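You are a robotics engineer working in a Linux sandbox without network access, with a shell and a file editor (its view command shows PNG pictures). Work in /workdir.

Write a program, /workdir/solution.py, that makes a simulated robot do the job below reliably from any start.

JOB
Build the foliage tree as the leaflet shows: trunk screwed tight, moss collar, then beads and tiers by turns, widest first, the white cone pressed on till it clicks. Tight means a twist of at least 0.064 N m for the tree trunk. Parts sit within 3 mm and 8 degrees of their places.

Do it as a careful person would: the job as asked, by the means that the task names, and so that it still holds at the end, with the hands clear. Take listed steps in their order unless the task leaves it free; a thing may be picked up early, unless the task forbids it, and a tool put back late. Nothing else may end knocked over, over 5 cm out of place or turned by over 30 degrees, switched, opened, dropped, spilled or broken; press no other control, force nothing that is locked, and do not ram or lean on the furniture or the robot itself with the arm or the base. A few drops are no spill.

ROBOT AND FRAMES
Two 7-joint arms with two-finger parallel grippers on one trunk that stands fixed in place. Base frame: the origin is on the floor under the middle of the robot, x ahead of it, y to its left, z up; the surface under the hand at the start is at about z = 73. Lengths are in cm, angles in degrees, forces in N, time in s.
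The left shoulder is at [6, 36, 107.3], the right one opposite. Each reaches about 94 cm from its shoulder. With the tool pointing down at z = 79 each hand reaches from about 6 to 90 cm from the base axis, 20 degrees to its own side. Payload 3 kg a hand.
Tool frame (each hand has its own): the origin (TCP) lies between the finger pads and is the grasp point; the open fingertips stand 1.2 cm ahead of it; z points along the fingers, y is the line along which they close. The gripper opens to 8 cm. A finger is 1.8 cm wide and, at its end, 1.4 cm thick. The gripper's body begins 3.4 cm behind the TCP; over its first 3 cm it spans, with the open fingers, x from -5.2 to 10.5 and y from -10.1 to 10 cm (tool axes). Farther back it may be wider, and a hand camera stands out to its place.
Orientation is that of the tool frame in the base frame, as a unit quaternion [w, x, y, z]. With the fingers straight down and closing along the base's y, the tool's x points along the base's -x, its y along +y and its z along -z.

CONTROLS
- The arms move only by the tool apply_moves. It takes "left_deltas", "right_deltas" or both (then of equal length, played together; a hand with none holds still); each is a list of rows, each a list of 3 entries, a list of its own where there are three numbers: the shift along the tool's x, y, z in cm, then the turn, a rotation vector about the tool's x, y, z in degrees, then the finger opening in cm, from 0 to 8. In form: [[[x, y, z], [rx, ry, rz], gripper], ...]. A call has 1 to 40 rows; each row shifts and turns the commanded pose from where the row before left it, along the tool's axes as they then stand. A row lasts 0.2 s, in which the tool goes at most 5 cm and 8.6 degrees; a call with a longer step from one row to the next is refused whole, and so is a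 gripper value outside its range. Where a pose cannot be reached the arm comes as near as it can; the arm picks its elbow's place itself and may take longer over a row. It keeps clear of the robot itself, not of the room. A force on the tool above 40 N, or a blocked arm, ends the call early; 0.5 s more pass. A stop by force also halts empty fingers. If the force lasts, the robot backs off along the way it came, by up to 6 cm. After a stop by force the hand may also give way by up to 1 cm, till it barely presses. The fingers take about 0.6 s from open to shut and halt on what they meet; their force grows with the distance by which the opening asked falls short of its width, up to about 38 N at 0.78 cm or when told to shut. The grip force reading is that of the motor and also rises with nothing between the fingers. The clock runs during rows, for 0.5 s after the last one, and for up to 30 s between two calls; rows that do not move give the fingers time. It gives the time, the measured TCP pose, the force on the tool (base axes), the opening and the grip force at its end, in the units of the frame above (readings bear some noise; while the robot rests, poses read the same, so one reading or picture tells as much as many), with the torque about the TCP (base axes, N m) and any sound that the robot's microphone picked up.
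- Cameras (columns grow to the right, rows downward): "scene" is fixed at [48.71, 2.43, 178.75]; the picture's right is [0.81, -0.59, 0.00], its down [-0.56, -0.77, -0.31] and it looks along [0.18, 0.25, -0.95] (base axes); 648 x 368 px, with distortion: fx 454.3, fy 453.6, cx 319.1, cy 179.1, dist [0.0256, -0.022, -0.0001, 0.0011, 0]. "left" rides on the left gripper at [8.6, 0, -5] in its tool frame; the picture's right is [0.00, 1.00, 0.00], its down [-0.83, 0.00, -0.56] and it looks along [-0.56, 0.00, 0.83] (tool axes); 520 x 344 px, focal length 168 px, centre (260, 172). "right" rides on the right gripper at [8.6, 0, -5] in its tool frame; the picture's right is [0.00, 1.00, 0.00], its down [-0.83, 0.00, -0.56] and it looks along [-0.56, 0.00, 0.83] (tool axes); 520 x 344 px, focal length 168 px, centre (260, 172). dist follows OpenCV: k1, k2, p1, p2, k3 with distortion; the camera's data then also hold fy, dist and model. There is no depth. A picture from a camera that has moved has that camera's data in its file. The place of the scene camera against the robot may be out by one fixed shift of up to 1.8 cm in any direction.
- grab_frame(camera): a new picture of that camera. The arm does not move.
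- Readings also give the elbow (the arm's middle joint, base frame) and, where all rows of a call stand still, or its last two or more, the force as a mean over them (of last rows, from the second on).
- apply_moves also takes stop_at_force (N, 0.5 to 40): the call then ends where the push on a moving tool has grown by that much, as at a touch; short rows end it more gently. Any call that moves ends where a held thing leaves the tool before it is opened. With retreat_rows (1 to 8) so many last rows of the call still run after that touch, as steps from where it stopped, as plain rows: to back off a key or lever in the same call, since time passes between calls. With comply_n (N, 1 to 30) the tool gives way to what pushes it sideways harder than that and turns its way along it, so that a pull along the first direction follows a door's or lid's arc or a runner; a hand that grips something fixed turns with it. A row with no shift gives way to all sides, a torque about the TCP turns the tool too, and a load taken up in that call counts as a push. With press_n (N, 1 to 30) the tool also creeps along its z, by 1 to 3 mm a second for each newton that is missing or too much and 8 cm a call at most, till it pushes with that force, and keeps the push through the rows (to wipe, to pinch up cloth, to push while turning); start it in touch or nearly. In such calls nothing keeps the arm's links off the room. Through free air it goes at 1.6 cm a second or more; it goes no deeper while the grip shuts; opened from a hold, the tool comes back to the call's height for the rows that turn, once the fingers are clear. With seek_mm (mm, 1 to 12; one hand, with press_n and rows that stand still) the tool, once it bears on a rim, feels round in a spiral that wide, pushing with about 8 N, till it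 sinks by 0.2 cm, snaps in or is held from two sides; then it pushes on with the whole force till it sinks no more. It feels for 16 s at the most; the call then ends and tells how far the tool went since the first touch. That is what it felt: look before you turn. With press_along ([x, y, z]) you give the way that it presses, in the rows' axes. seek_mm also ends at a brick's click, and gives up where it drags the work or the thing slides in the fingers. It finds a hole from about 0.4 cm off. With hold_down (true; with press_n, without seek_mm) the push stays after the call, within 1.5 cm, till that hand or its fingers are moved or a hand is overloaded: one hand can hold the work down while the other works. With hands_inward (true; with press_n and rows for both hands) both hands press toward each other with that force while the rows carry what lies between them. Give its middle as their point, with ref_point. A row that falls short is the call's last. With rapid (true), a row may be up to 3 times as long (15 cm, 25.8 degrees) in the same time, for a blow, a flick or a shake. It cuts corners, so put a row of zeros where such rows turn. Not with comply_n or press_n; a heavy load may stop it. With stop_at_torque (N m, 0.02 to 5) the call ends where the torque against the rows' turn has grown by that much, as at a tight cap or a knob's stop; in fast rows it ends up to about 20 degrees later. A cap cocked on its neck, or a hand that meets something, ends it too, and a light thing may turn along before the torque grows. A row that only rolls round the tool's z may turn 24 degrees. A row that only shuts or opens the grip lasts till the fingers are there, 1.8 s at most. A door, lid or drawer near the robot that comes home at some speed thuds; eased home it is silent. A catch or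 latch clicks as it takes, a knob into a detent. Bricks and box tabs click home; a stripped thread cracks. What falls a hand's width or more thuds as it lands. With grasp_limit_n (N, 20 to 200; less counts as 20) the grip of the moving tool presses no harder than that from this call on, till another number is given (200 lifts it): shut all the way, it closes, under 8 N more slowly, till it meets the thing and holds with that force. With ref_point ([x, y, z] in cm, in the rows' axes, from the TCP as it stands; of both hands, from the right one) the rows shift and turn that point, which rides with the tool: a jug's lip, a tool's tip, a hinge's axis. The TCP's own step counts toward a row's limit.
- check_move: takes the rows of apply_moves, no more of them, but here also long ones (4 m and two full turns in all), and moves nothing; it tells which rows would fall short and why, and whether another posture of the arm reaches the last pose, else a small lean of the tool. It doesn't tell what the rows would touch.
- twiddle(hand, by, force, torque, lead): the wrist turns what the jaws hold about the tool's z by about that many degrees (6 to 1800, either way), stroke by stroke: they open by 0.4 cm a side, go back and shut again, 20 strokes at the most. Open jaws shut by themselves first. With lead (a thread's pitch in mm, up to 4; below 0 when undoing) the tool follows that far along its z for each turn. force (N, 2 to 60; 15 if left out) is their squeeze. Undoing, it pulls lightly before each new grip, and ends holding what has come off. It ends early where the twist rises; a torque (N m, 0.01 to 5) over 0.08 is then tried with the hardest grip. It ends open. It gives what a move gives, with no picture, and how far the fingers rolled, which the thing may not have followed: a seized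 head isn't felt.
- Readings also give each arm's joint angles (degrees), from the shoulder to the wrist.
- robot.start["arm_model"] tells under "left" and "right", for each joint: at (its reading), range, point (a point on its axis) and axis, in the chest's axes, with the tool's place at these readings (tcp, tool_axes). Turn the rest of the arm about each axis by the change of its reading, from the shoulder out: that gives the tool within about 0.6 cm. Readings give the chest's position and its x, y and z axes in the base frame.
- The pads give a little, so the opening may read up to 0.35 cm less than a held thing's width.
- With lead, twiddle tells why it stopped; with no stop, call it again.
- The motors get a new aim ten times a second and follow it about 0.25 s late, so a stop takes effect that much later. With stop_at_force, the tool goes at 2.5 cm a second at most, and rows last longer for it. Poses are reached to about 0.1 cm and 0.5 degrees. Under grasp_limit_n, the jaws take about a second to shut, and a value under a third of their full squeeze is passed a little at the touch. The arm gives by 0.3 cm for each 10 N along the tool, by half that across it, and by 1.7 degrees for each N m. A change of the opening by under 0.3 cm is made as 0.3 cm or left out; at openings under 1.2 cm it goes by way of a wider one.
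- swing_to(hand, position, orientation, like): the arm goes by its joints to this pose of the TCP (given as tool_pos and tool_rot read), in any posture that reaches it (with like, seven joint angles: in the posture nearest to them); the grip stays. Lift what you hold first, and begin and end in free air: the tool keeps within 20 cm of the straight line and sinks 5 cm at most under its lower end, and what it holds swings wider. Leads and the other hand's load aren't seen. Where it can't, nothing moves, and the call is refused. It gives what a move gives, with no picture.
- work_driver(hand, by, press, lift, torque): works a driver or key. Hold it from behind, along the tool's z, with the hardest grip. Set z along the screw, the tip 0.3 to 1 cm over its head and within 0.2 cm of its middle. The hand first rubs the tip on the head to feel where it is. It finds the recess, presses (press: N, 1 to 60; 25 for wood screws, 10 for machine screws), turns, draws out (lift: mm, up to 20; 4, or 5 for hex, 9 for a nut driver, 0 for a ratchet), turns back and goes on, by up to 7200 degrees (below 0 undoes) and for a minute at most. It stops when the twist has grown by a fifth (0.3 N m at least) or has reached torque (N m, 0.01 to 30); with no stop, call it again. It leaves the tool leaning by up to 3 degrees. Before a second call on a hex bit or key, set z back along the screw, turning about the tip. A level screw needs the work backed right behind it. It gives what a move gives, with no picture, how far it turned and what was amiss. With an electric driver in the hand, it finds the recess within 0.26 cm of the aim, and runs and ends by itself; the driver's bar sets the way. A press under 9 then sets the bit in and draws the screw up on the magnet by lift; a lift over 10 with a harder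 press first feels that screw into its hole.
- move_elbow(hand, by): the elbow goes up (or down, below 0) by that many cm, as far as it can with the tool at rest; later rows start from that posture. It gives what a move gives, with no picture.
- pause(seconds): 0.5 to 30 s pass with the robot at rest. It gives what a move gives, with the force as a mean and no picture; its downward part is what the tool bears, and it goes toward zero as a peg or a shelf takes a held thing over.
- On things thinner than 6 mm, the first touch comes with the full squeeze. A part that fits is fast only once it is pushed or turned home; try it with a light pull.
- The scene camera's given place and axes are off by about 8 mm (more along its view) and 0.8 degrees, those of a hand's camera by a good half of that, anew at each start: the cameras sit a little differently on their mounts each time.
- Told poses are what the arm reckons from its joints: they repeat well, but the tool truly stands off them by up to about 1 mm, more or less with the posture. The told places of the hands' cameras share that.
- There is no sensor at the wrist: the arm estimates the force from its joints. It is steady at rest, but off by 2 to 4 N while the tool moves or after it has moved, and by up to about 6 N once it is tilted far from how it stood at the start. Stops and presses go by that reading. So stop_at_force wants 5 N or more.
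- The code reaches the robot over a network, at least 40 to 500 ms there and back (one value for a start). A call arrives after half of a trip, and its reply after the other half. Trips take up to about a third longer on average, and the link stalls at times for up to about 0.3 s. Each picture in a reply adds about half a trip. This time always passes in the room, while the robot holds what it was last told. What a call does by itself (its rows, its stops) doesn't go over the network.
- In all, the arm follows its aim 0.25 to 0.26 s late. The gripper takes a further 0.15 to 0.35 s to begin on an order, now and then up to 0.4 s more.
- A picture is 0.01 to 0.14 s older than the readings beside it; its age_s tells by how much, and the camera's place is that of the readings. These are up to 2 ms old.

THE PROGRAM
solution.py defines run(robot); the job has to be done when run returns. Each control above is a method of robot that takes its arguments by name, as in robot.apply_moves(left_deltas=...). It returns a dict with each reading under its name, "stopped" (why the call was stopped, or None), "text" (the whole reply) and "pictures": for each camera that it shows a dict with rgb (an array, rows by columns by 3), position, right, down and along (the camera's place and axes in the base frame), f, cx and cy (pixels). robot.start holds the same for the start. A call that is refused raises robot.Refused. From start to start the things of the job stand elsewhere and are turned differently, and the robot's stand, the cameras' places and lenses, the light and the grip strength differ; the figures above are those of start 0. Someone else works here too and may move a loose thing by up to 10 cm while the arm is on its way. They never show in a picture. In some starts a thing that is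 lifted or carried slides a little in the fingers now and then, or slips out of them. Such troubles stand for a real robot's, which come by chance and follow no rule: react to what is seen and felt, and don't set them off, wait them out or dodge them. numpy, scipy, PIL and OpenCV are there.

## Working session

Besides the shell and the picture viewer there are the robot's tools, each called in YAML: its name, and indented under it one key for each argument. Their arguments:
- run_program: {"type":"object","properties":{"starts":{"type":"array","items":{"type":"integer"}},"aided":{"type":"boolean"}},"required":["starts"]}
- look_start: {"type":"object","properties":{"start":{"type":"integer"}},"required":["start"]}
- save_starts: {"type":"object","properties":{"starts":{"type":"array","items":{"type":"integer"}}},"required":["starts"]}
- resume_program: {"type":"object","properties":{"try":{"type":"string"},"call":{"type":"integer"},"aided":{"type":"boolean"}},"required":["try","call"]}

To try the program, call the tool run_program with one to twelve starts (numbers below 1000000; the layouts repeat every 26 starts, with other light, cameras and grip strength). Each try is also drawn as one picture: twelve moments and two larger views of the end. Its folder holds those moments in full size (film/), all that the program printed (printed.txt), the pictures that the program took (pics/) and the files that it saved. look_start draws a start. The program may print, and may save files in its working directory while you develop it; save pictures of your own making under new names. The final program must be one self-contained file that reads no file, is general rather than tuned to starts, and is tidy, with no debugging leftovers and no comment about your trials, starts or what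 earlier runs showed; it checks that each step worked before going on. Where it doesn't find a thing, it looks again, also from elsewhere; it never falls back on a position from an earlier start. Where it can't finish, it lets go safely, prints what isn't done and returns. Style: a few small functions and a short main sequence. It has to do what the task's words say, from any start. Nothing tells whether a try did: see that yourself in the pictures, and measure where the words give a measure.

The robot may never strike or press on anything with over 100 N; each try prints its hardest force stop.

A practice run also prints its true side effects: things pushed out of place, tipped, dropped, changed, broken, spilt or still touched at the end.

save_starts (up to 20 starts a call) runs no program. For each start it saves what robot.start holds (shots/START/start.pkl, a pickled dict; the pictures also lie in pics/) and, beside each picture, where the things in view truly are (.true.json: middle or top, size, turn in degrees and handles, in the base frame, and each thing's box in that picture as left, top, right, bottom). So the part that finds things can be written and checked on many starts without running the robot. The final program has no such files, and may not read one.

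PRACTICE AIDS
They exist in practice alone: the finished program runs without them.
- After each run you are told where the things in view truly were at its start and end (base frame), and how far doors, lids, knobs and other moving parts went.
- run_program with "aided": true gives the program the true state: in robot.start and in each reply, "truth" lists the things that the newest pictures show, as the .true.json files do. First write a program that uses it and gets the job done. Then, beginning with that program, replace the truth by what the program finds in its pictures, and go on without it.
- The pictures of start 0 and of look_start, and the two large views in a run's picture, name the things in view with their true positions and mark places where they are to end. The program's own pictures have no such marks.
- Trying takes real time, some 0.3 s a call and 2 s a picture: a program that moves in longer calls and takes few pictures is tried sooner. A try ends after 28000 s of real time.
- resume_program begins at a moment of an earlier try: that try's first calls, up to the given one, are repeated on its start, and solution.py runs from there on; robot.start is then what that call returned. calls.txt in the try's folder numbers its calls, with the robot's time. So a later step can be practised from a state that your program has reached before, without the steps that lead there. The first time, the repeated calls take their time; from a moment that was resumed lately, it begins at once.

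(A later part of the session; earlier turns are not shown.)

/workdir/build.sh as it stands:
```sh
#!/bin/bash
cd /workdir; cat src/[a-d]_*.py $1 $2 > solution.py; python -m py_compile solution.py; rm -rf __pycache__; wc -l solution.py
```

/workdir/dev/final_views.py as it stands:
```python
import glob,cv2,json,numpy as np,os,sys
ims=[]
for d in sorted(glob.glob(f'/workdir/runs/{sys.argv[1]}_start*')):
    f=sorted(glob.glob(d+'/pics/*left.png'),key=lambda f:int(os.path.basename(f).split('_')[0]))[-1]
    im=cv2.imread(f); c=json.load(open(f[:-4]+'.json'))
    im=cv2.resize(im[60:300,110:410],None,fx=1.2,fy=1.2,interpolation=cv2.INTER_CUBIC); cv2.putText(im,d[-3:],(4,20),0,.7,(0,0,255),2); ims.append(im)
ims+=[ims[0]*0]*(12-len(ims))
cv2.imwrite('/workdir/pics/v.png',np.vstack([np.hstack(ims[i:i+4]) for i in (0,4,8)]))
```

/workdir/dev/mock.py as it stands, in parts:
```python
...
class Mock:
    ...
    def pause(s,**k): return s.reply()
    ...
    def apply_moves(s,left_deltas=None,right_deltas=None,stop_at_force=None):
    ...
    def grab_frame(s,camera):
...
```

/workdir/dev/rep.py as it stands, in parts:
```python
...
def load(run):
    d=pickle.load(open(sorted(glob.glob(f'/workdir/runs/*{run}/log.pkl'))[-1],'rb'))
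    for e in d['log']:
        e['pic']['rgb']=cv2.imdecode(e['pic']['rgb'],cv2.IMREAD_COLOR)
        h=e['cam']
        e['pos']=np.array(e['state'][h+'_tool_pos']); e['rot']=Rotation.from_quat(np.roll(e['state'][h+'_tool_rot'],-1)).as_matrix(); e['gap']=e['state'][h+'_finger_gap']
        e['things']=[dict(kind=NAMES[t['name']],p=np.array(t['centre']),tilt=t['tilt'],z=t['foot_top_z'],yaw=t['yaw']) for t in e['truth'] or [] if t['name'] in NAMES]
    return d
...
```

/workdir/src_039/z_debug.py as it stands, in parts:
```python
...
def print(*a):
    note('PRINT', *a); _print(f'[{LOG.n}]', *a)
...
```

run_program:
  starts: [348,349,350,351,352,353,354,355,356,357,358,359]
  aided: false

```text
start 348: the program ran to its end; ended at 1950 s after 870 calls; force stops 0; side effects: none; picture: runs/039_start348/film.png
truly, at the start (base frame, cm): moss collar middle [67.2, 40.0, 74.6], turned -90.0 degrees; spacer bead middle [79.7, 33.3, 74.7], turned -90.0 degrees; widest tier middle [82.7, 58.0, 75.2], turned -90.0 degrees; spacer bead middle [79.6, 27.5, 74.7], turned -90.0 degrees; wide tier middle [83.7, -3.5, 74.9], turned -90.0 degrees; spacer bead middle [79.7, 21.7, 74.7], turned -90.0 degrees; middle tier middle [81.7, 11.3, 75.2], turned -90.0 degrees; spacer bead middle [70.2, 9.0, 74.7], turned -90.0 degrees; narrow tier middle [79.7, 42.7, 74.9], turned -90.0 degrees; spacer bead middle [72.3, 3.0, 74.7], turned -90.0 degrees; narrowest tier middle [69.2, 50.0, 75.2], turned -90.0 degrees; tree trunk middle [67.7, 16.0, 81.7], turned -90.0 degrees; white cone topper middle [85.4, 30.5, 76.2], turned -90.0 degrees; concrete tree base middle [67.7, 27.5, 76.8], turned -90.0 degrees
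truly, at the end (base frame, cm): moss collar middle [67.7, 27.5, 78.6], turned 160.0 degrees; widest tier middle [67.7, 27.5, 80.5], turned -114.0 degrees; wide tier middle [67.6, 27.4, 83.4], turned -19.0 degrees; middle tier middle [67.6, 27.4, 85.7], turned -78.0 degrees; narrow tier middle [67.7, 27.5, 88.6], turned 161.0 degrees; narrowest tier middle [67.6, 27.5, 90.9], turned -126.0 degrees; white cone topper middle [67.7, 27.5, 94.4], turned -114.0 degrees; concrete tree base middle [67.7, 27.5, 76.8], turned -90.0 degrees
The tree is built.

start 349: the program ran to its end; ended at 1778 s after 901 calls; force stops 0; side effects: none; picture: runs/039_start349/film.png
truly, at the start (base frame, cm): moss collar middle [67.2, 40.0, 74.6], turned -90.0 degrees; spacer bead middle [79.7, 33.3, 74.7], turned -90.0 degrees; widest tier middle [82.7, 58.0, 75.2], turned -90.0 degrees; spacer bead middle [79.6, 27.5, 74.7], turned -90.0 degrees; wide tier middle [83.7, -3.5, 74.9], turned -90.0 degrees; spacer bead middle [79.7, 21.7, 74.7], turned -90.0 degrees; middle tier middle [81.7, 11.3, 75.2], turned -90.0 degrees; spacer bead middle [70.2, 9.0, 74.7], turned -90.0 degrees; narrow tier middle [79.7, 42.7, 74.9], turned -90.0 degrees; spacer bead middle [72.3, 3.0, 74.7], turned -90.0 degrees; narrowest tier middle [69.2, 50.0, 75.2], turned -90.0 degrees; tree trunk middle [67.7, 16.0, 81.7], turned -90.0 degrees; white cone topper middle [85.4, 30.5, 76.2], turned -90.0 degrees; concrete tree base middle [67.7, 27.5, 76.8], turned -90.0 degrees
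truly, at the end (base frame, cm): moss collar middle [67.7, 27.4, 78.6], turned 160.0 degrees; widest tier middle [67.7, 27.5, 80.5], turned -114.0 degrees; wide tier middle [67.7, 27.5, 83.4], turned -18.0 degrees; middle tier middle [67.7, 27.5, 85.7], turned -78.0 degrees; narrow tier middle [67.6, 27.4, 88.6], turned 159.0 degrees; narrowest tier middle [67.6, 27.5, 90.9], turned -113.0 degrees; white cone topper middle [67.7, 27.4, 94.4], turned -77.0 degrees; concrete tree base middle [67.7, 27.4, 76.8], turned -94.0 degrees
Setback: the bead has gone from its place
The tree is built.

start 350: the program ran to its end; ended at 2499 s after 1123 calls; force stops 0; side effects: none; picture: runs/039_start350/film.png
truly, at the start (base frame, cm): moss collar middle [67.2, 40.0, 74.6], turned -90.0 degrees; spacer bead middle [79.7, 33.3, 74.7], turned -90.0 degrees; widest tier middle [82.7, 58.0, 75.2], turned -90.0 degrees; spacer bead middle [79.6, 27.5, 74.7], turned -90.0 degrees; wide tier middle [83.7, -3.5, 74.9], turned -90.0 degrees; spacer bead middle [79.7, 21.7, 74.7], turned -90.0 degrees; middle tier middle [81.7, 11.3, 75.2], turned -90.0 degrees; spacer bead middle [70.2, 9.0, 74.7], turned -90.0 degrees; narrow tier middle [79.7, 42.7, 74.9], turned -90.0 degrees; spacer bead middle [72.3, 3.0, 74.7], turned -90.0 degrees; narrowest tier middle [69.2, 50.0, 75.2], turned -90.0 degrees; tree trunk middle [67.7, 16.0, 81.7], turned -90.0 degrees; white cone topper middle [85.4, 30.5, 76.2], turned -90.0 degrees; concrete tree base middle [67.7, 27.5, 76.8], turned -90.0 degrees; tree board middle [76.2, 27.5, 75.0], turned -90.0 degrees
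truly, at the end (base frame, cm): moss collar middle [67.8, 27.5, 78.6], turned 160.0 degrees; widest tier middle [67.8, 27.4, 80.5], turned -114.0 degrees; wide tier middle [67.8, 27.4, 83.4], turned -18.0 degrees; middle tier middle [67.8, 27.5, 85.7], turned -77.0 degrees; narrow tier middle [67.8, 27.5, 88.6], turned 158.0 degrees; narrowest tier middle [67.8, 27.5, 90.9], turned -114.0 degrees; white cone topper middle [67.8, 27.4, 94.4], turned -77.0 degrees; concrete tree base middle [67.8, 27.4, 76.8], turned -94.0 degrees
Setback: stopped in row 8 (left hand): the held thing left the tool; the commanded pose is now the measured one
Setback: stopped in row 2 (left hand): the held thing left the tool; the commanded pose is now the measured one
Setback: the bead has gone from its place
Setback: the bead does not go on
The tree is built.

start 351: the program ran to its end; ended at 2346 s after 961 calls; force stops 0; side effects: none; picture: runs/039_start351/film.png
truly, at the start (base frame, cm): moss collar middle [67.2, 40.0, 74.6], turned -90.0 degrees; spacer bead middle [79.7, 33.3, 74.7], turned -90.0 degrees; widest tier middle [82.7, 58.0, 75.2], turned -90.0 degrees; spacer bead middle [79.6, 27.5, 74.7], turned -90.0 degrees; wide tier middle [83.7, -3.5, 74.9], turned -90.0 degrees; spacer bead middle [79.7, 21.7, 74.7], turned -90.0 degrees; middle tier middle [81.7, 11.3, 75.2], turned -90.0 degrees; spacer bead middle [70.2, 9.0, 74.7], turned -90.0 degrees; narrow tier middle [79.7, 42.7, 74.9], turned -90.0 degrees; spacer bead middle [72.3, 3.0, 74.7], turned -90.0 degrees; narrowest tier middle [69.2, 50.0, 75.2], turned -90.0 degrees; tree trunk middle [67.7, 16.0, 81.7], turned -90.0 degrees; white cone topper middle [85.4,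 30.5, 76.2], turned -90.0 degrees; concrete tree base middle [67.7, 27.5, 76.8], turned -90.0 degrees
truly, at the end (base frame, cm): moss collar middle [67.7, 27.4, 78.6], turned -154.0 degrees; widest tier middle [67.8, 27.4, 80.5], turned -111.0 degrees; wide tier middle [67.8, 27.4, 83.4], turned -20.0 degrees; middle tier middle [67.8, 27.4, 85.7], turned -76.0 degrees; narrow tier middle [67.8, 27.4, 88.6], turned 160.0 degrees; narrowest tier middle [67.8, 27.4, 90.9], turned -114.0 degrees; white cone topper middle [67.8, 27.4, 94.4], turned 42.0 degrees; concrete tree base middle [67.8, 27.4, 76.8], turned -93.0 degrees
Setback: stopped in row 7 (left hand): the held thing left the tool; the commanded pose is now the measured one
Setback: stopped in row 8 (left hand): the held thing left the tool; the commanded pose is now the measured one
The tree is built.

start 352: the program ran to its end; ended at 1810 s after 866 calls; force stops 0; side effects: none; picture: runs/039_start352/film.png
truly, at the start (base frame, cm): moss collar middle [67.2, 40.0, 74.6], turned -90.0 degrees; spacer bead middle [79.7, 33.3, 74.7], turned -90.0 degrees; widest tier middle [82.7, 58.0, 75.2], turned -90.0 degrees; spacer bead middle [79.6, 27.5, 74.7], turned -90.0 degrees; wide tier middle [83.7, -3.5, 74.9], turned -90.0 degrees; spacer bead middle [79.7, 21.7, 74.7], turned -90.0 degrees; middle tier middle [81.7, 11.3, 75.2], turned -90.0 degrees; spacer bead middle [70.2, 9.0, 74.7], turned -90.0 degrees; narrow tier middle [79.7, 42.7, 74.9], turned -90.0 degrees; spacer bead middle [72.3, 3.0, 74.7], turned -90.0 degrees; narrowest tier middle [69.2, 50.0, 75.2], turned -90.0 degrees; tree trunk middle [67.7, 16.0, 81.7], turned -90.0 degrees; white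 cone topper middle [85.4, 30.5, 76.2], turned -90.0 degrees; concrete tree base middle [67.7, 27.5, 76.8], turned -90.0 degrees
truly, at the end (base frame, cm): moss collar middle [67.7, 27.5, 78.6], turned 160.0 degrees; widest tier middle [67.6, 27.5, 80.5], turned -114.0 degrees; wide tier middle [67.6, 27.5, 83.4], turned -18.0 degrees; middle tier middle [67.6, 27.5, 85.7], turned -78.0 degrees; narrow tier middle [67.7, 27.4, 88.6], turned 159.0 degrees; narrowest tier middle [67.6, 27.4, 90.9], turned -126.0 degrees; white cone topper middle [67.7, 27.5, 94.4], turned -89.0 degrees; concrete tree base middle [67.7, 27.5, 76.8], turned -91.0 degrees
The tree is built.

start 353: the program ran to its end; ended at 1897 s after 887 calls; force stops 0; side effects: none; picture: runs/039_start353/film.png
truly, at the start (base frame, cm): moss collar middle [67.2, 40.0, 74.6], turned -90.0 degrees; spacer bead middle [79.7, 33.3, 74.7], turned -90.0 degrees; widest tier middle [82.7, 58.0, 75.2], turned -90.0 degrees; spacer bead middle [79.6, 27.5, 74.7], turned -90.0 degrees; wide tier middle [83.7, -3.5, 74.9], turned -90.0 degrees; spacer bead middle [79.7, 21.7, 74.7], turned -90.0 degrees; middle tier middle [81.7, 11.3, 75.2], turned -90.0 degrees; spacer bead middle [70.2, 9.0, 74.7], turned -90.0 degrees; narrow tier middle [79.7, 42.7, 74.9], turned -90.0 degrees; spacer bead middle [72.3, 3.0, 74.7], turned -90.0 degrees; narrowest tier middle [69.2, 50.0, 75.2], turned -90.0 degrees; tree trunk middle [67.7, 16.0, 81.7], turned -90.0 degrees; white cone topper middle [85.4, 30.5, 76.2], turned -90.0 degrees; concrete tree base middle [67.7, 27.5, 76.8], turned -90.0 degrees
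truly, at the end (base frame, cm): moss collar middle [67.6, 27.6, 78.6], turned 161.0 degrees; widest tier middle [67.5, 27.6, 80.5], turned -113.0 degrees; wide tier middle [67.6, 27.7, 83.4], turned -18.0 degrees; middle tier middle [67.6, 27.7, 85.7], turned -78.0 degrees; narrow tier middle [67.5, 27.7, 88.6], turned 160.0 degrees; narrowest tier middle [67.5, 27.6, 90.9], turned -114.0 degrees; white cone topper middle [67.5, 27.6, 94.4], turned -138.0 degrees; concrete tree base middle [67.5, 27.6, 76.8], turned -90.0 degrees
The tree is built.

start 354: the program ran to its end; ended at 1859 s after 867 calls; force stops 0; side effects: none; picture: runs/039_start354/film.png
truly, at the start (base frame, cm): moss collar middle [67.2, 40.0, 74.6], turned -90.0 degrees; spacer bead middle [79.7, 33.3, 74.7], turned -90.0 degrees; widest tier middle [82.7, 58.0, 75.2], turned -90.0 degrees; spacer bead middle [79.6, 27.5, 74.7], turned -90.0 degrees; wide tier middle [83.7, -3.5, 74.9], turned -90.0 degrees; spacer bead middle [79.7, 21.7, 74.7], turned -90.0 degrees; middle tier middle [81.7, 11.3, 75.2], turned -90.0 degrees; spacer bead middle [70.2, 9.0, 74.7], turned -90.0 degrees; narrow tier middle [79.7, 42.7, 74.9], turned -90.0 degrees; spacer bead middle [72.3, 3.0, 74.7], turned -90.0 degrees; narrowest tier middle [69.2, 50.0, 75.2], turned -90.0 degrees; tree trunk middle [67.7, 16.0, 81.7], turned -90.0 degrees; white cone topper middle [85.4, 30.5, 76.2], turned -90.0 degrees; concrete tree base middle [67.7, 27.5, 76.8], turned -90.0 degrees; tree board middle [76.2, 27.5, 75.0], turned -90.0 degrees
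truly, at the end (base frame, cm): moss collar middle [67.7, 27.4, 78.6], turned 156.0 degrees; widest tier middle [67.8, 27.5, 80.5], turned -114.0 degrees; wide tier middle [67.8, 27.5, 83.4], turned -19.0 degrees; middle tier middle [67.8, 27.5, 85.7], turned -78.0 degrees; narrow tier middle [67.8, 27.5, 88.6], turned -78.0 degrees; narrowest tier middle [67.8, 27.5, 90.9], turned -114.0 degrees; white cone topper middle [67.8, 27.5, 94.4], turned -112.0 degrees; concrete tree base middle [67.8, 27.5, 76.8], turned -93.0 degrees
Setback: stopped in row 10 (left hand): the held thing left the tool; the commanded pose is now the measured one
The tree is built.

start 355: the program ran to its end; ended at 1794 s after 871 calls; force stops 0; side effects: none; picture: runs/039_start355/film.png
truly, at the start (base frame, cm): moss collar middle [67.2, 40.0, 74.6], turned -90.0 degrees; spacer bead middle [79.7, 33.3, 74.7], turned -90.0 degrees; widest tier middle [82.7, 58.0, 75.2], turned -90.0 degrees; spacer bead middle [79.6, 27.5, 74.7], turned -90.0 degrees; wide tier middle [83.7, -3.5, 74.9], turned -90.0 degrees; spacer bead middle [79.7, 21.7, 74.7], turned -90.0 degrees; middle tier middle [81.7, 11.3, 75.2], turned -90.0 degrees; spacer bead middle [70.2, 9.0, 74.7], turned -90.0 degrees; narrow tier middle [79.7, 42.7, 74.9], turned -90.0 degrees; spacer bead middle [72.3, 3.0, 74.7], turned -90.0 degrees; narrowest tier middle [69.2, 50.0, 75.2], turned -90.0 degrees; tree trunk middle [67.7, 16.0, 81.7], turned -90.0 degrees; white cone topper middle [85.4, 30.5, 76.2], turned -90.0 degrees; concrete tree base middle [67.7, 27.5, 76.8], turned -90.0 degrees; tree board middle [76.2, 27.5, 75.0], turned -90.0 degrees
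truly, at the end (base frame, cm): moss collar middle [67.6, 27.4, 78.6], turned 161.0 degrees; widest tier middle [67.6, 27.4, 80.5], turned -114.0 degrees; wide tier middle [67.6, 27.4, 83.4], turned -19.0 degrees; middle tier middle [67.6, 27.4, 85.7], turned -78.0 degrees; narrow tier middle [67.6, 27.4, 88.6], turned 161.0 degrees; narrowest tier middle [67.6, 27.4, 90.9], turned -126.0 degrees; white cone topper middle [67.6, 27.4, 94.4], turned -102.0 degrees; concrete tree base middle [67.6, 27.4, 76.8], turned -101.0 degrees
The tree is built.

start 356: the program ran to its end; ended at 1924 s after 877 calls; force stops 0; side effects: none; picture: runs/039_start356/film.png
truly, at the start (base frame, cm): moss collar middle [67.2, 40.0, 74.6], turned -90.0 degrees; spacer bead middle [79.7, 33.3, 74.7], turned -90.0 degrees; widest tier middle [82.7, 58.0, 75.2], turned -90.0 degrees; spacer bead middle [79.6, 27.5, 74.7], turned -90.0 degrees; wide tier middle [83.7, -3.5, 74.9], turned -90.0 degrees; spacer bead middle [79.7, 21.7, 74.7], turned -90.0 degrees; middle tier middle [81.7, 11.3, 75.2], turned -90.0 degrees; spacer bead middle [70.2, 9.0, 74.7], turned -90.0 degrees; narrow tier middle [79.7, 42.7, 74.9], turned -90.0 degrees; spacer bead middle [72.3, 3.0, 74.7], turned -90.0 degrees; narrowest tier middle [69.2, 50.0, 75.2], turned -90.0 degrees; tree trunk middle [67.7, 16.0, 81.7], turned -90.0 degrees; white cone topper middle [85.4, 30.5, 76.2], turned -90.0 degrees; concrete tree base middle [67.7, 27.5, 76.8], turned -90.0 degrees; tree board middle [76.2, 27.5, 75.0], turned -90.0 degrees
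truly, at the end (base frame, cm): moss collar middle [67.6, 27.6, 78.6], turned 161.0 degrees; widest tier middle [67.6, 27.5, 80.5], turned -124.0 degrees; wide tier middle [67.6, 27.5, 83.4], turned -17.0 degrees; middle tier middle [67.6, 27.5, 85.7], turned -77.0 degrees; narrow tier middle [67.6, 27.5, 88.6], turned 157.0 degrees; narrowest tier middle [67.6, 27.5, 90.9], turned -128.0 degrees; white cone topper middle [67.6, 27.5, 94.4], turned -112.0 degrees; concrete tree base middle [67.6, 27.5, 76.8], turned -90.0 degrees
The tree is built.

start 357: the program ran to its end; ended at 1919 s after 966 calls; force stops 0; side effects: none; picture: runs/039_start357/film.png
truly, at the start (base frame, cm): moss collar middle [67.2, 40.0, 74.6], turned -90.0 degrees; spacer bead middle [79.7, 33.3, 74.7], turned -90.0 degrees; widest tier middle [82.7, 58.0, 75.2], turned -90.0 degrees; spacer bead middle [79.6, 27.5, 74.7], turned -90.0 degrees; wide tier middle [83.7, -3.5, 74.9], turned -90.0 degrees; spacer bead middle [79.7, 21.7, 74.7], turned -90.0 degrees; middle tier middle [81.7, 11.3, 75.2], turned -90.0 degrees; spacer bead middle [70.2, 9.0, 74.7], turned -90.0 degrees; narrow tier middle [79.7, 42.7, 74.9], turned -90.0 degrees; spacer bead middle [72.3, 3.0, 74.7], turned -90.0 degrees; narrowest tier middle [69.2, 50.0, 75.2], turned -90.0 degrees; tree trunk middle [67.7, 16.0, 81.7], turned -90.0 degrees; white cone topper middle [85.4, 30.5, 76.2], turned -90.0 degrees; concrete tree base middle [67.7, 27.5, 76.8], turned -90.0 degrees
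truly, at the end (base frame, cm): moss collar middle [67.6, 27.4, 78.6], turned 161.0 degrees; widest tier middle [67.6, 27.4, 80.5], turned -114.0 degrees; wide tier middle [67.7, 27.4, 83.4], turned -20.0 degrees; middle tier middle [67.6, 27.4, 85.7], turned -77.0 degrees; narrow tier middle [67.7, 27.4, 88.6], turned 158.0 degrees; narrowest tier middle [67.7, 27.4, 90.9], turned -130.0 degrees; white cone topper middle [67.7, 27.4, 94.4], turned -113.0 degrees; concrete tree base middle [67.7, 27.4, 76.8], turned -91.0 degrees
Setback: stopped in row 8 (left hand): the held thing left the tool; the commanded pose is now the measured one
Setback: stopped in row 2 (left hand): the held thing left the tool; the commanded pose is now the measured one
The tree is built.

start 358: the program ran to its end; ended at 2903 s after 1459 calls; force stops 0; side effects: none; picture: runs/039_start358/film.png
truly, at the start (base frame, cm): moss collar middle [67.2, 40.0, 74.6], turned -90.0 degrees; spacer bead middle [79.7, 33.3, 74.7], turned -90.0 degrees; widest tier middle [82.7, 58.0, 75.2], turned -90.0 degrees; spacer bead middle [79.6, 27.5, 74.7], turned -90.0 degrees; wide tier middle [83.7, -3.5, 74.9], turned -90.0 degrees; spacer bead middle [79.7, 21.7, 74.7], turned -90.0 degrees; middle tier middle [81.7, 11.3, 75.2], turned -90.0 degrees; spacer bead middle [70.2, 9.0, 74.7], turned -90.0 degrees; narrow tier middle [79.7, 42.7, 74.9], turned -90.0 degrees; spacer bead middle [72.3, 3.0, 74.7], turned -90.0 degrees; narrowest tier middle [69.2, 50.0, 75.2], turned -90.0 degrees; tree trunk middle [67.7, 16.0, 81.7], turned -90.0 degrees; white cone topper middle [85.4, 30.5, 76.2], turned -90.0 degrees; concrete tree base middle [67.7, 27.5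, 76.8], turned -90.0 degrees; tree board middle [76.2, 27.5, 75.0], turned -90.0 degrees
truly, at the end (base frame, cm): moss collar middle [67.8, 27.6, 78.6], turned -140.0 degrees; widest tier middle [67.7, 27.6, 80.5], turned -113.0 degrees; wide tier middle [67.7, 27.5, 83.4], turned -18.0 degrees; middle tier middle [67.7, 27.6, 85.7], turned -77.0 degrees; narrow tier middle [67.7, 27.5, 88.6], turned -148.0 degrees; narrowest tier middle [67.7, 27.6, 90.9], turned -113.0 degrees; white cone topper middle [67.7, 27.5, 94.4], turned -122.0 degrees; concrete tree base middle [67.7, 27.5, 76.8], turned -90.0 degrees
Setback: stopped in row 8 (left hand): the held thing left the tool; the commanded pose is now the measured one
Setback: stopped in row 2 (left hand): the held thing left the tool; the commanded pose is now the measured one
Setback: stopped in row 2 (left hand): the force on the tool changed by as much as was asked; the commanded pose now lies on the row's line, as far along as the tool got
Setback: the white cone can't be brought to its place
Setback: stopped in row 2 (left hand): the force on the tool changed by as much as was asked; the commanded pose now lies on the row's line, as far along as the tool got
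Setback: stopped in row 2 (left hand): the force on the tool changed by as much as was asked; the commanded pose now lies on the row's line, as far along as the tool got
Setback: stopped in row 2 (left hand): the force on the tool changed by as much as was asked; the commanded pose now lies on the row's line, as far along as the tool got
Setback: the fingers missed the white cone
Setback: the white cone has gone from its place
Setback: the white cone is not in sight
Setback: stopped (left hand): the held thing left the tool; the commanded pose is now the measured one
The tree is built.

start 359: the program ran to its end; ended at 1871 s after 899 calls; force stops 0; side effects: none; picture: runs/039_start359/film.png
truly, at the start (base frame, cm): moss collar middle [67.2, 40.0, 74.6], turned -90.0 degrees; spacer bead middle [79.7, 33.3, 74.7], turned -90.0 degrees; widest tier middle [82.7, 58.0, 75.2], turned -90.0 degrees; spacer bead middle [79.6, 27.5, 74.7], turned -90.0 degrees; wide tier middle [83.7, -3.5, 74.9], turned -90.0 degrees; spacer bead middle [79.7, 21.7, 74.7], turned -90.0 degrees; middle tier middle [81.7, 11.3, 75.2], turned -90.0 degrees; spacer bead middle [70.2, 9.0, 74.7], turned -90.0 degrees; narrow tier middle [79.7, 42.7, 74.9], turned -90.0 degrees; spacer bead middle [72.3, 3.0, 74.7], turned -90.0 degrees; narrowest tier middle [69.2, 50.0, 75.2], turned -90.0 degrees; tree trunk middle [67.7, 16.0, 81.7], turned -90.0 degrees; white cone topper middle [85.4, 30.5, 76.2], turned -90.0 degrees; concrete tree base middle [67.7, 27.5, 76.8], turned -90.0 degrees
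truly, at the end (base frame, cm): moss collar middle [67.8, 27.4, 78.6], turned -171.0 degrees; widest tier middle [67.8, 27.5, 80.5], turned -120.0 degrees; wide tier middle [67.8, 27.4, 83.4], turned -18.0 degrees; middle tier middle [67.8, 27.4, 85.7], turned -78.0 degrees; narrow tier middle [67.8, 27.4, 88.6], turned 156.0 degrees; narrowest tier middle [67.8, 27.4, 90.9], turned -113.0 degrees; white cone topper middle [67.8, 27.4, 94.4], turned -126.0 degrees; concrete tree base middle [67.8, 27.4, 76.8], turned -93.0 degrees
The tree is built.
```

```bash
cd /workdir && python dev/final_views.py 039 && cp pics/v.png pics/end039.png; python - <<'E'
import glob,json,os,numpy as np
num=lambda f:int(os.path.basename(f).split('_')[0])
last=None; out=[]
for f in sorted(glob.glob('/workdir/runs/039_start358/pics/*_right.json')+glob.glob('/workdir/runs/039_start358/pics/*_left.json'),key=num):
    c=json.load(open(f))
    if c['position']!=last and c['position'][2]<106: out.append('%s%s'%(os.path.basename(f)[:-5].replace('_left','').replace('_right','R'),np.round(c['position']).astype(int).tolist()))
    last=c['position']
print(' '.join(out).replace(', ',','))
E
```

```text
026[70,48,95] 030[65,49,87] 034[75,46,87] 038[70,48,82] 045[64,33,97] 049[68,31,88] 053[59,36,88] 057[64,33,84] 079[86,37,86] 083[86,29,86] 089[87,33,87] 117[86,31,86] 120[86,23,86] 126[87,26,87] 154[84,16,86] 157[76,15,86] 163[76,28,87] 192[91,34,89] 195[91,26,89] 201[92,33,86] 227[74,20,100] 230[74,12,100] 236[76,14,99] 254[77,24,98] 274[74,31,105] 277[74,23,105] 294[74,31,104] 297[74,23,104] 312[74,37,86] 315[67,33,86] 320[63,33,87] 356[74,31,104] 359[74,23,104] 373[75,14,86] 377[77,6,86] 382[72,15,88] 408[74,31,104] 411[74,23,104] 426[88,62,87] 429[89,54,87] 434[89,60,89] 460[74,31,104] 463[74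,23,104] 477[70,10,86] 481[73,2,86] 486[61,9,87] 512[74,31,104] 515[74,23,104] 529[86,1,88] 532[86,-7,88] 538[88,-6,90] 563[74,31,104] 566[74,23,104] 581[77,8,86] 584[79,0,86] 589[75,10,86] 615[74,31,104] 618[74,23,104] 632[88,15,87] 635[88,7,87] 641[89,10,88] 666[74,31,104] 669[74,23,104] 684[75,1,86] 687[77,-7,86] 692[66,-8,88] 718[74,31,104] 721[74,23,104] 735[86,39,87] 738[79,35,87] 743[82,36,89] 771[74,31,104] 774[74,23,104] 788[85,37,87] 791[78,34,87] 797[81,34,87] 820[74,31,104] 823[74,23,104] 837[72,65,86] 840[76,58,86] 846[69,67,87] 871[74,31,104] 874[74,23,104] 888[74,55,87] 892[76,47,87] 897[76,53,88] 924[74,31,104] 927[74,23,104] 941[72,-4,89] 944[72,-12,89] 950[72,-5,88] 996[75,-3,89] 999[75,-11,89] 1005[72,0,88] 1062[75,-3,89] 1065[75,-11,89] 1070[74,-1,88] 1126[75,-3,89] 1129[76,-11,89] 1134[76,-3,88] 1195[75,-3,89] 1198[75,-11,89] 1203[74,-1,88] 1264[75,-3,89] 1267[75,-11,89] 1272[76,-3,88] 1326[73,10,92] 1329[65,9,92] 1334[66,9,86] 1364[77,73,89] 1367[80,65,89] 1427[66,-18,88] 1430[66,-26,88] 1435[58,-25,88] 1481[73,12,89] 1484[76,5,89] 1489[66,11,88]
```

View /workdir/runs/039_start358/film.png

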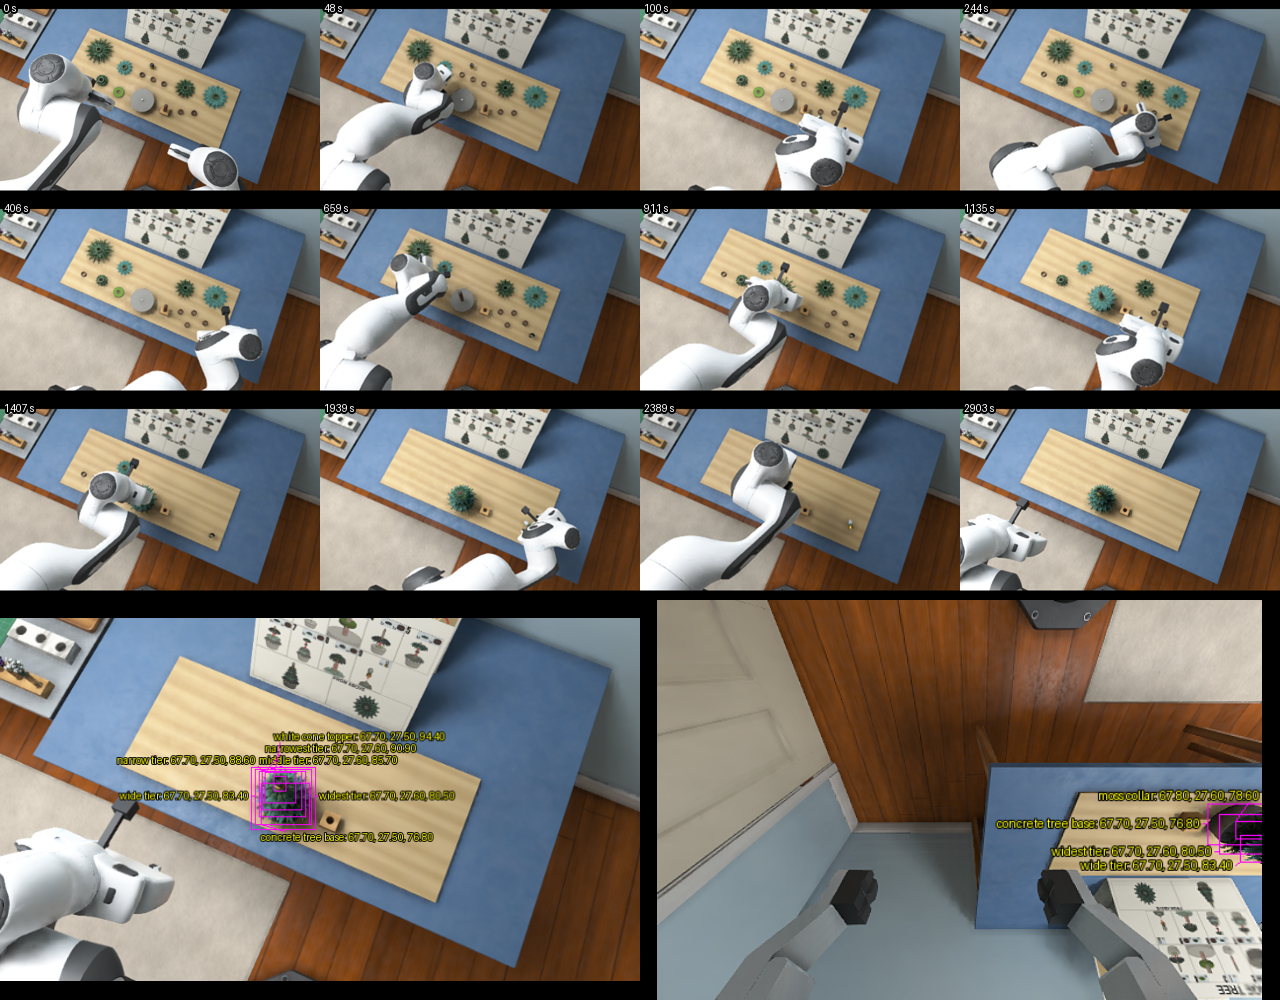

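View /workdir/pics/end039.png

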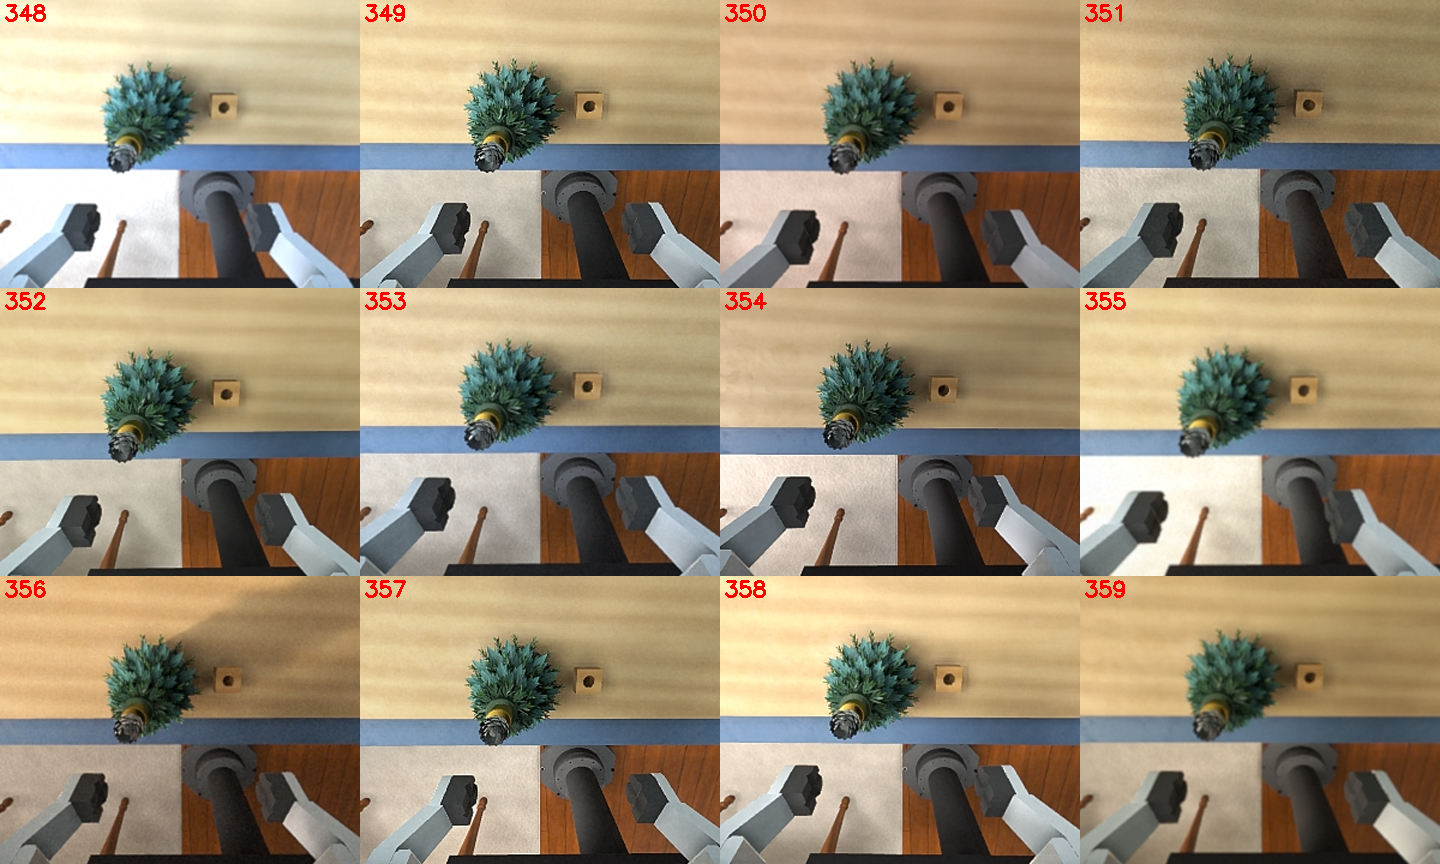

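```bash
cd /workdir && H=7 python dev/near.py 039_start358 68 -7 75 940 1275 20; awk '$2>1840 && $2<2200' runs/039_start358/calls.txt | awk '{printf "%s:%s:%s ", $1,int($2),substr($4,1,2)} END{print ""}'; ls runs/039_start358/pics | awk -F_ '$1>=1004 && $1<=1060' | grep png | tr '\n' ' '
```

```text
18
885:1841:ap 886:1842:pa 887:1842:gr 888:1844:ap 889:1845:pa 890:1847:ap 891:1848:ap 892:1849:ap 893:1852:ap 894:1853:ap 895:1854:ap 896:1856:ap 897:1858:sw 898:1860:ap 899:1861:pa 900:1865:ap 901:1866:ap 902:1867:ap 903:1868:ap 904:1870:ap 905:1872:sw 906:1875:ap 907:1876:pa 908:1879:ap 909:1881:ap 910:1882:ap 911:1883:ap 912:1885:ap 913:1887:sw 914:1889:ap 915:1890:pa 916:1890:gr 917:1894:ap 918:1895:pa 919:1895:gr 920:1896:ap 921:1897:sw 922:1898:pa 923:1898:gr 924:1900:sw 925:1901:pa 926:1901:gr 927:1903:sw 928:1904:pa 929:1905:gr 930:1907:sw 931:1916:ap 932:1917:pa 933:1918:gr 934:1921:ap 935:1922:pa 936:1923:gr 937:1927:ap 938:1929:sw 939:1939:ap 940:1940:pa 941:1940:gr 942:1942:ap 943:1943:pa 944:1945:ap 945:1946:ap 946:1948:ap 947:1950:sw 948:1954:ap 949:1955:ap 950:1957:sw 951:1967:ap 952:1968:pa 953:1969:ap 954:1970:pa 955:1974:ap 956:1975:ap 957:1976:ap 958:1978:ap 959:1979:ap 960:1980:ap 961:1983:sw 962:1986:ap 963:1987:pa 964:1991:ap 965:1992:ap 966:1993:ap 967:1994:ap 968:1995:ap 969:1998:sw 970:2000:ap 971:2001:pa 972:2005:ap 973:2006:ap 974:2007:ap 975:2008:ap 976:2010:ap 977:2013:sw 978:2014:ap 979:2016:pa 980:2016:gr 981:2020:ap 982:2021:pa 983:2021:gr 984:2022:ap 985:2024:sw 986:2025:pa 987:2025:gr 988:2028:sw 989:2029:pa 990:2029:gr 991:2032:sw 992:2033:pa 993:2033:gr 994:2036:sw 995:2045:ap 996:2046:pa 997:2046:gr 998:2050:ap 999:2051:pa 1000:2051:gr 1001:2055:ap 1002:2056:sw 1003:2066:ap 1004:2067:pa 1005:2067:gr 1006:2069:ap 1007:2070:pa 1008:2072:ap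 1009:2073:ap 1010:2074:ap 1011:2079:ap 1012:2081:ap 1013:2082:sw 1014:2092:ap 1015:2093:pa 1016:2094:ap 1017:2095:pa 1018:2099:ap 1019:2100:ap 1020:2101:ap 1021:2103:ap 1022:2104:ap 1023:2106:ap 1024:2108:sw 1025:2111:ap 1026:2112:pa 1027:2115:ap 1028:2117:ap 1029:2118:ap 1030:2119:ap 1031:2120:ap 1032:2123:sw 1033:2126:ap 1034:2127:pa 1035:2130:ap 1036:2131:ap 1037:2133:ap 1038:2134:ap 1039:2135:ap 1040:2138:sw 1041:2139:ap 1042:2140:pa 1043:2141:gr 1044:2144:ap 1045:2146:pa 1046:2146:gr 1047:2147:ap 1048:2148:sw 1049:2149:pa 1050:2149:gr 1051:2151:sw 1052:2152:pa 1053:2152:gr 1054:2154:sw 1055:2156:pa 1056:2156:gr 1057:2158:sw 1058:2167:ap 1059:2168:pa 1060:2168:gr 1061:2172:ap 1062:2173:pa 1063:2173:gr 1064:2177:ap 1065:2178:sw 1066:2188:ap 1067:2189:pa 1068:2189:gr 1069:2191:ap 1070:2192:pa 1071:2194:ap 1072:2195:ap 1073:2196:ap 
1005_left.png 1044_left.png 1047_left.png 1051_left.png 1054_left.png 1057_left.png 
```

View /workdir/pics/v.png

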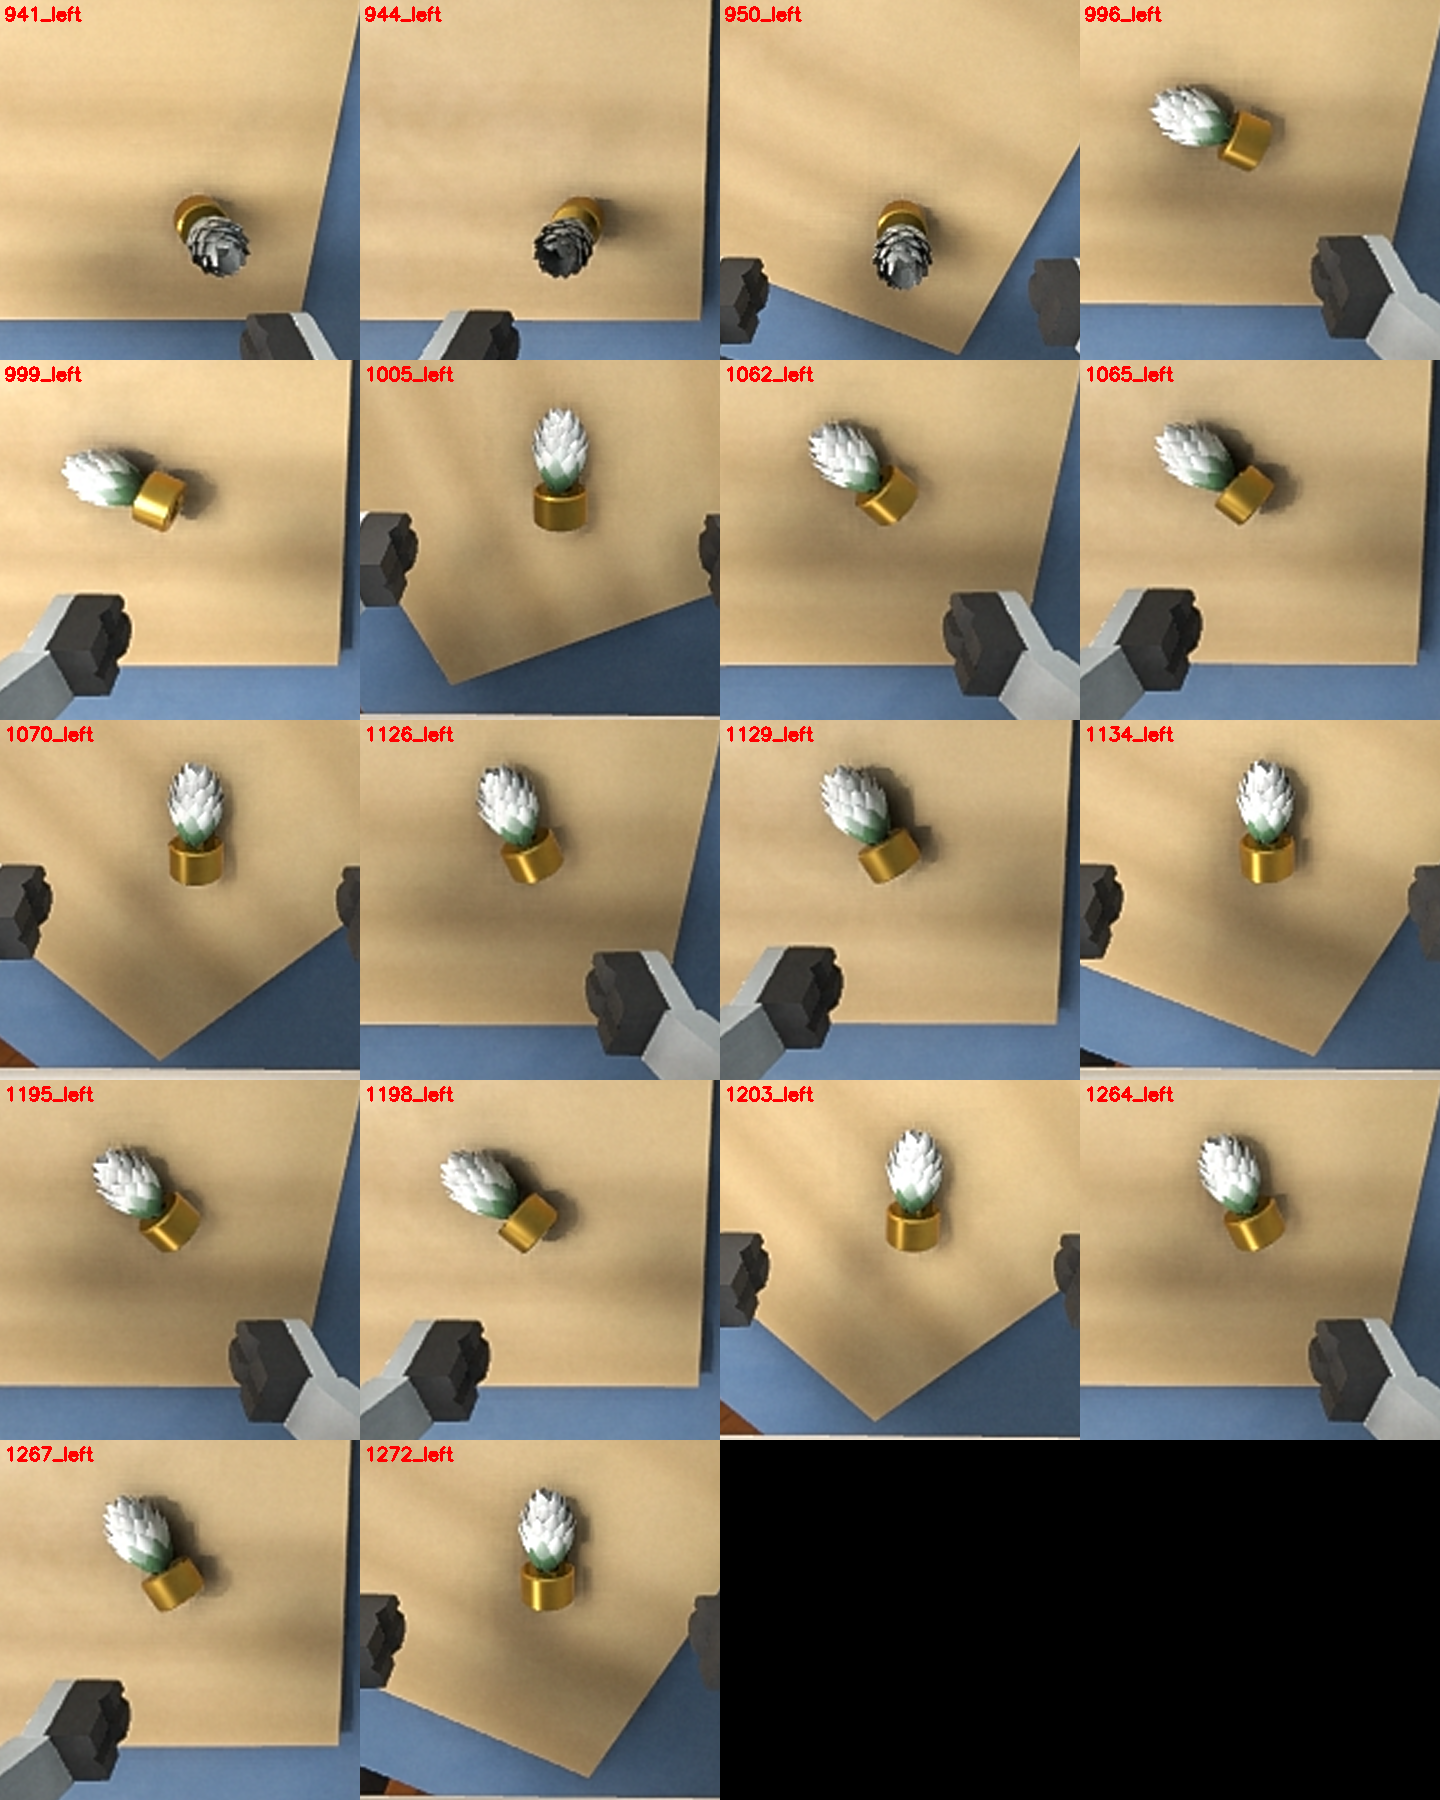

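```bash
cd /workdir && cat > src/x_probe.py <<'E'


def run(robot):
    s = robot.start
    def show(tag, s):
        print(tag, s["left_tool_pos"], "F", s["left_force"], "M", s["left_moment"], "q", s["left_joint angles"], "elbow", s["left_elbow"], "gap", s["left_finger_gap"], s["stopped"])
    show("start", s)
    print("right", s["right_tool_pos"], s["right_elbow"])
    rot = Rotation.from_quat(np.roll(s["left_tool_rot"], -1)).as_matrix()
    print(rot.round(2))
    for cam in ("scene", "left", "right"):
        robot.grab_frame(camera=cam)
    for i in range(7):
        s = robot.apply_moves(left_deltas=[[(rot.T @ [0, 0, -1.0]).tolist(), [0, 0, 0], 0]], stop_at_force=12)
        show(i, s)
        stopped = s["stopped"]
        s = robot.pause(seconds=0.5)
        print("   rest", s["left_force"])
        if stopped:
            break
    for cam in ("scene", "left", "right"):
        robot.grab_frame(camera=cam)
E
./build.sh src/x_probe.py; sed -n 944,950p runs/039_start358/calls.txt
```

```text
1091 solution.py
944 1945.2 s apply_moves
945 1946.3 s apply_moves
946 1948.6 s apply_moves
947 1950.9 s swing_to
948 1954.3 s apply_moves
949 1955.3 s apply_moves
950 1957.7 s swing_to
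```

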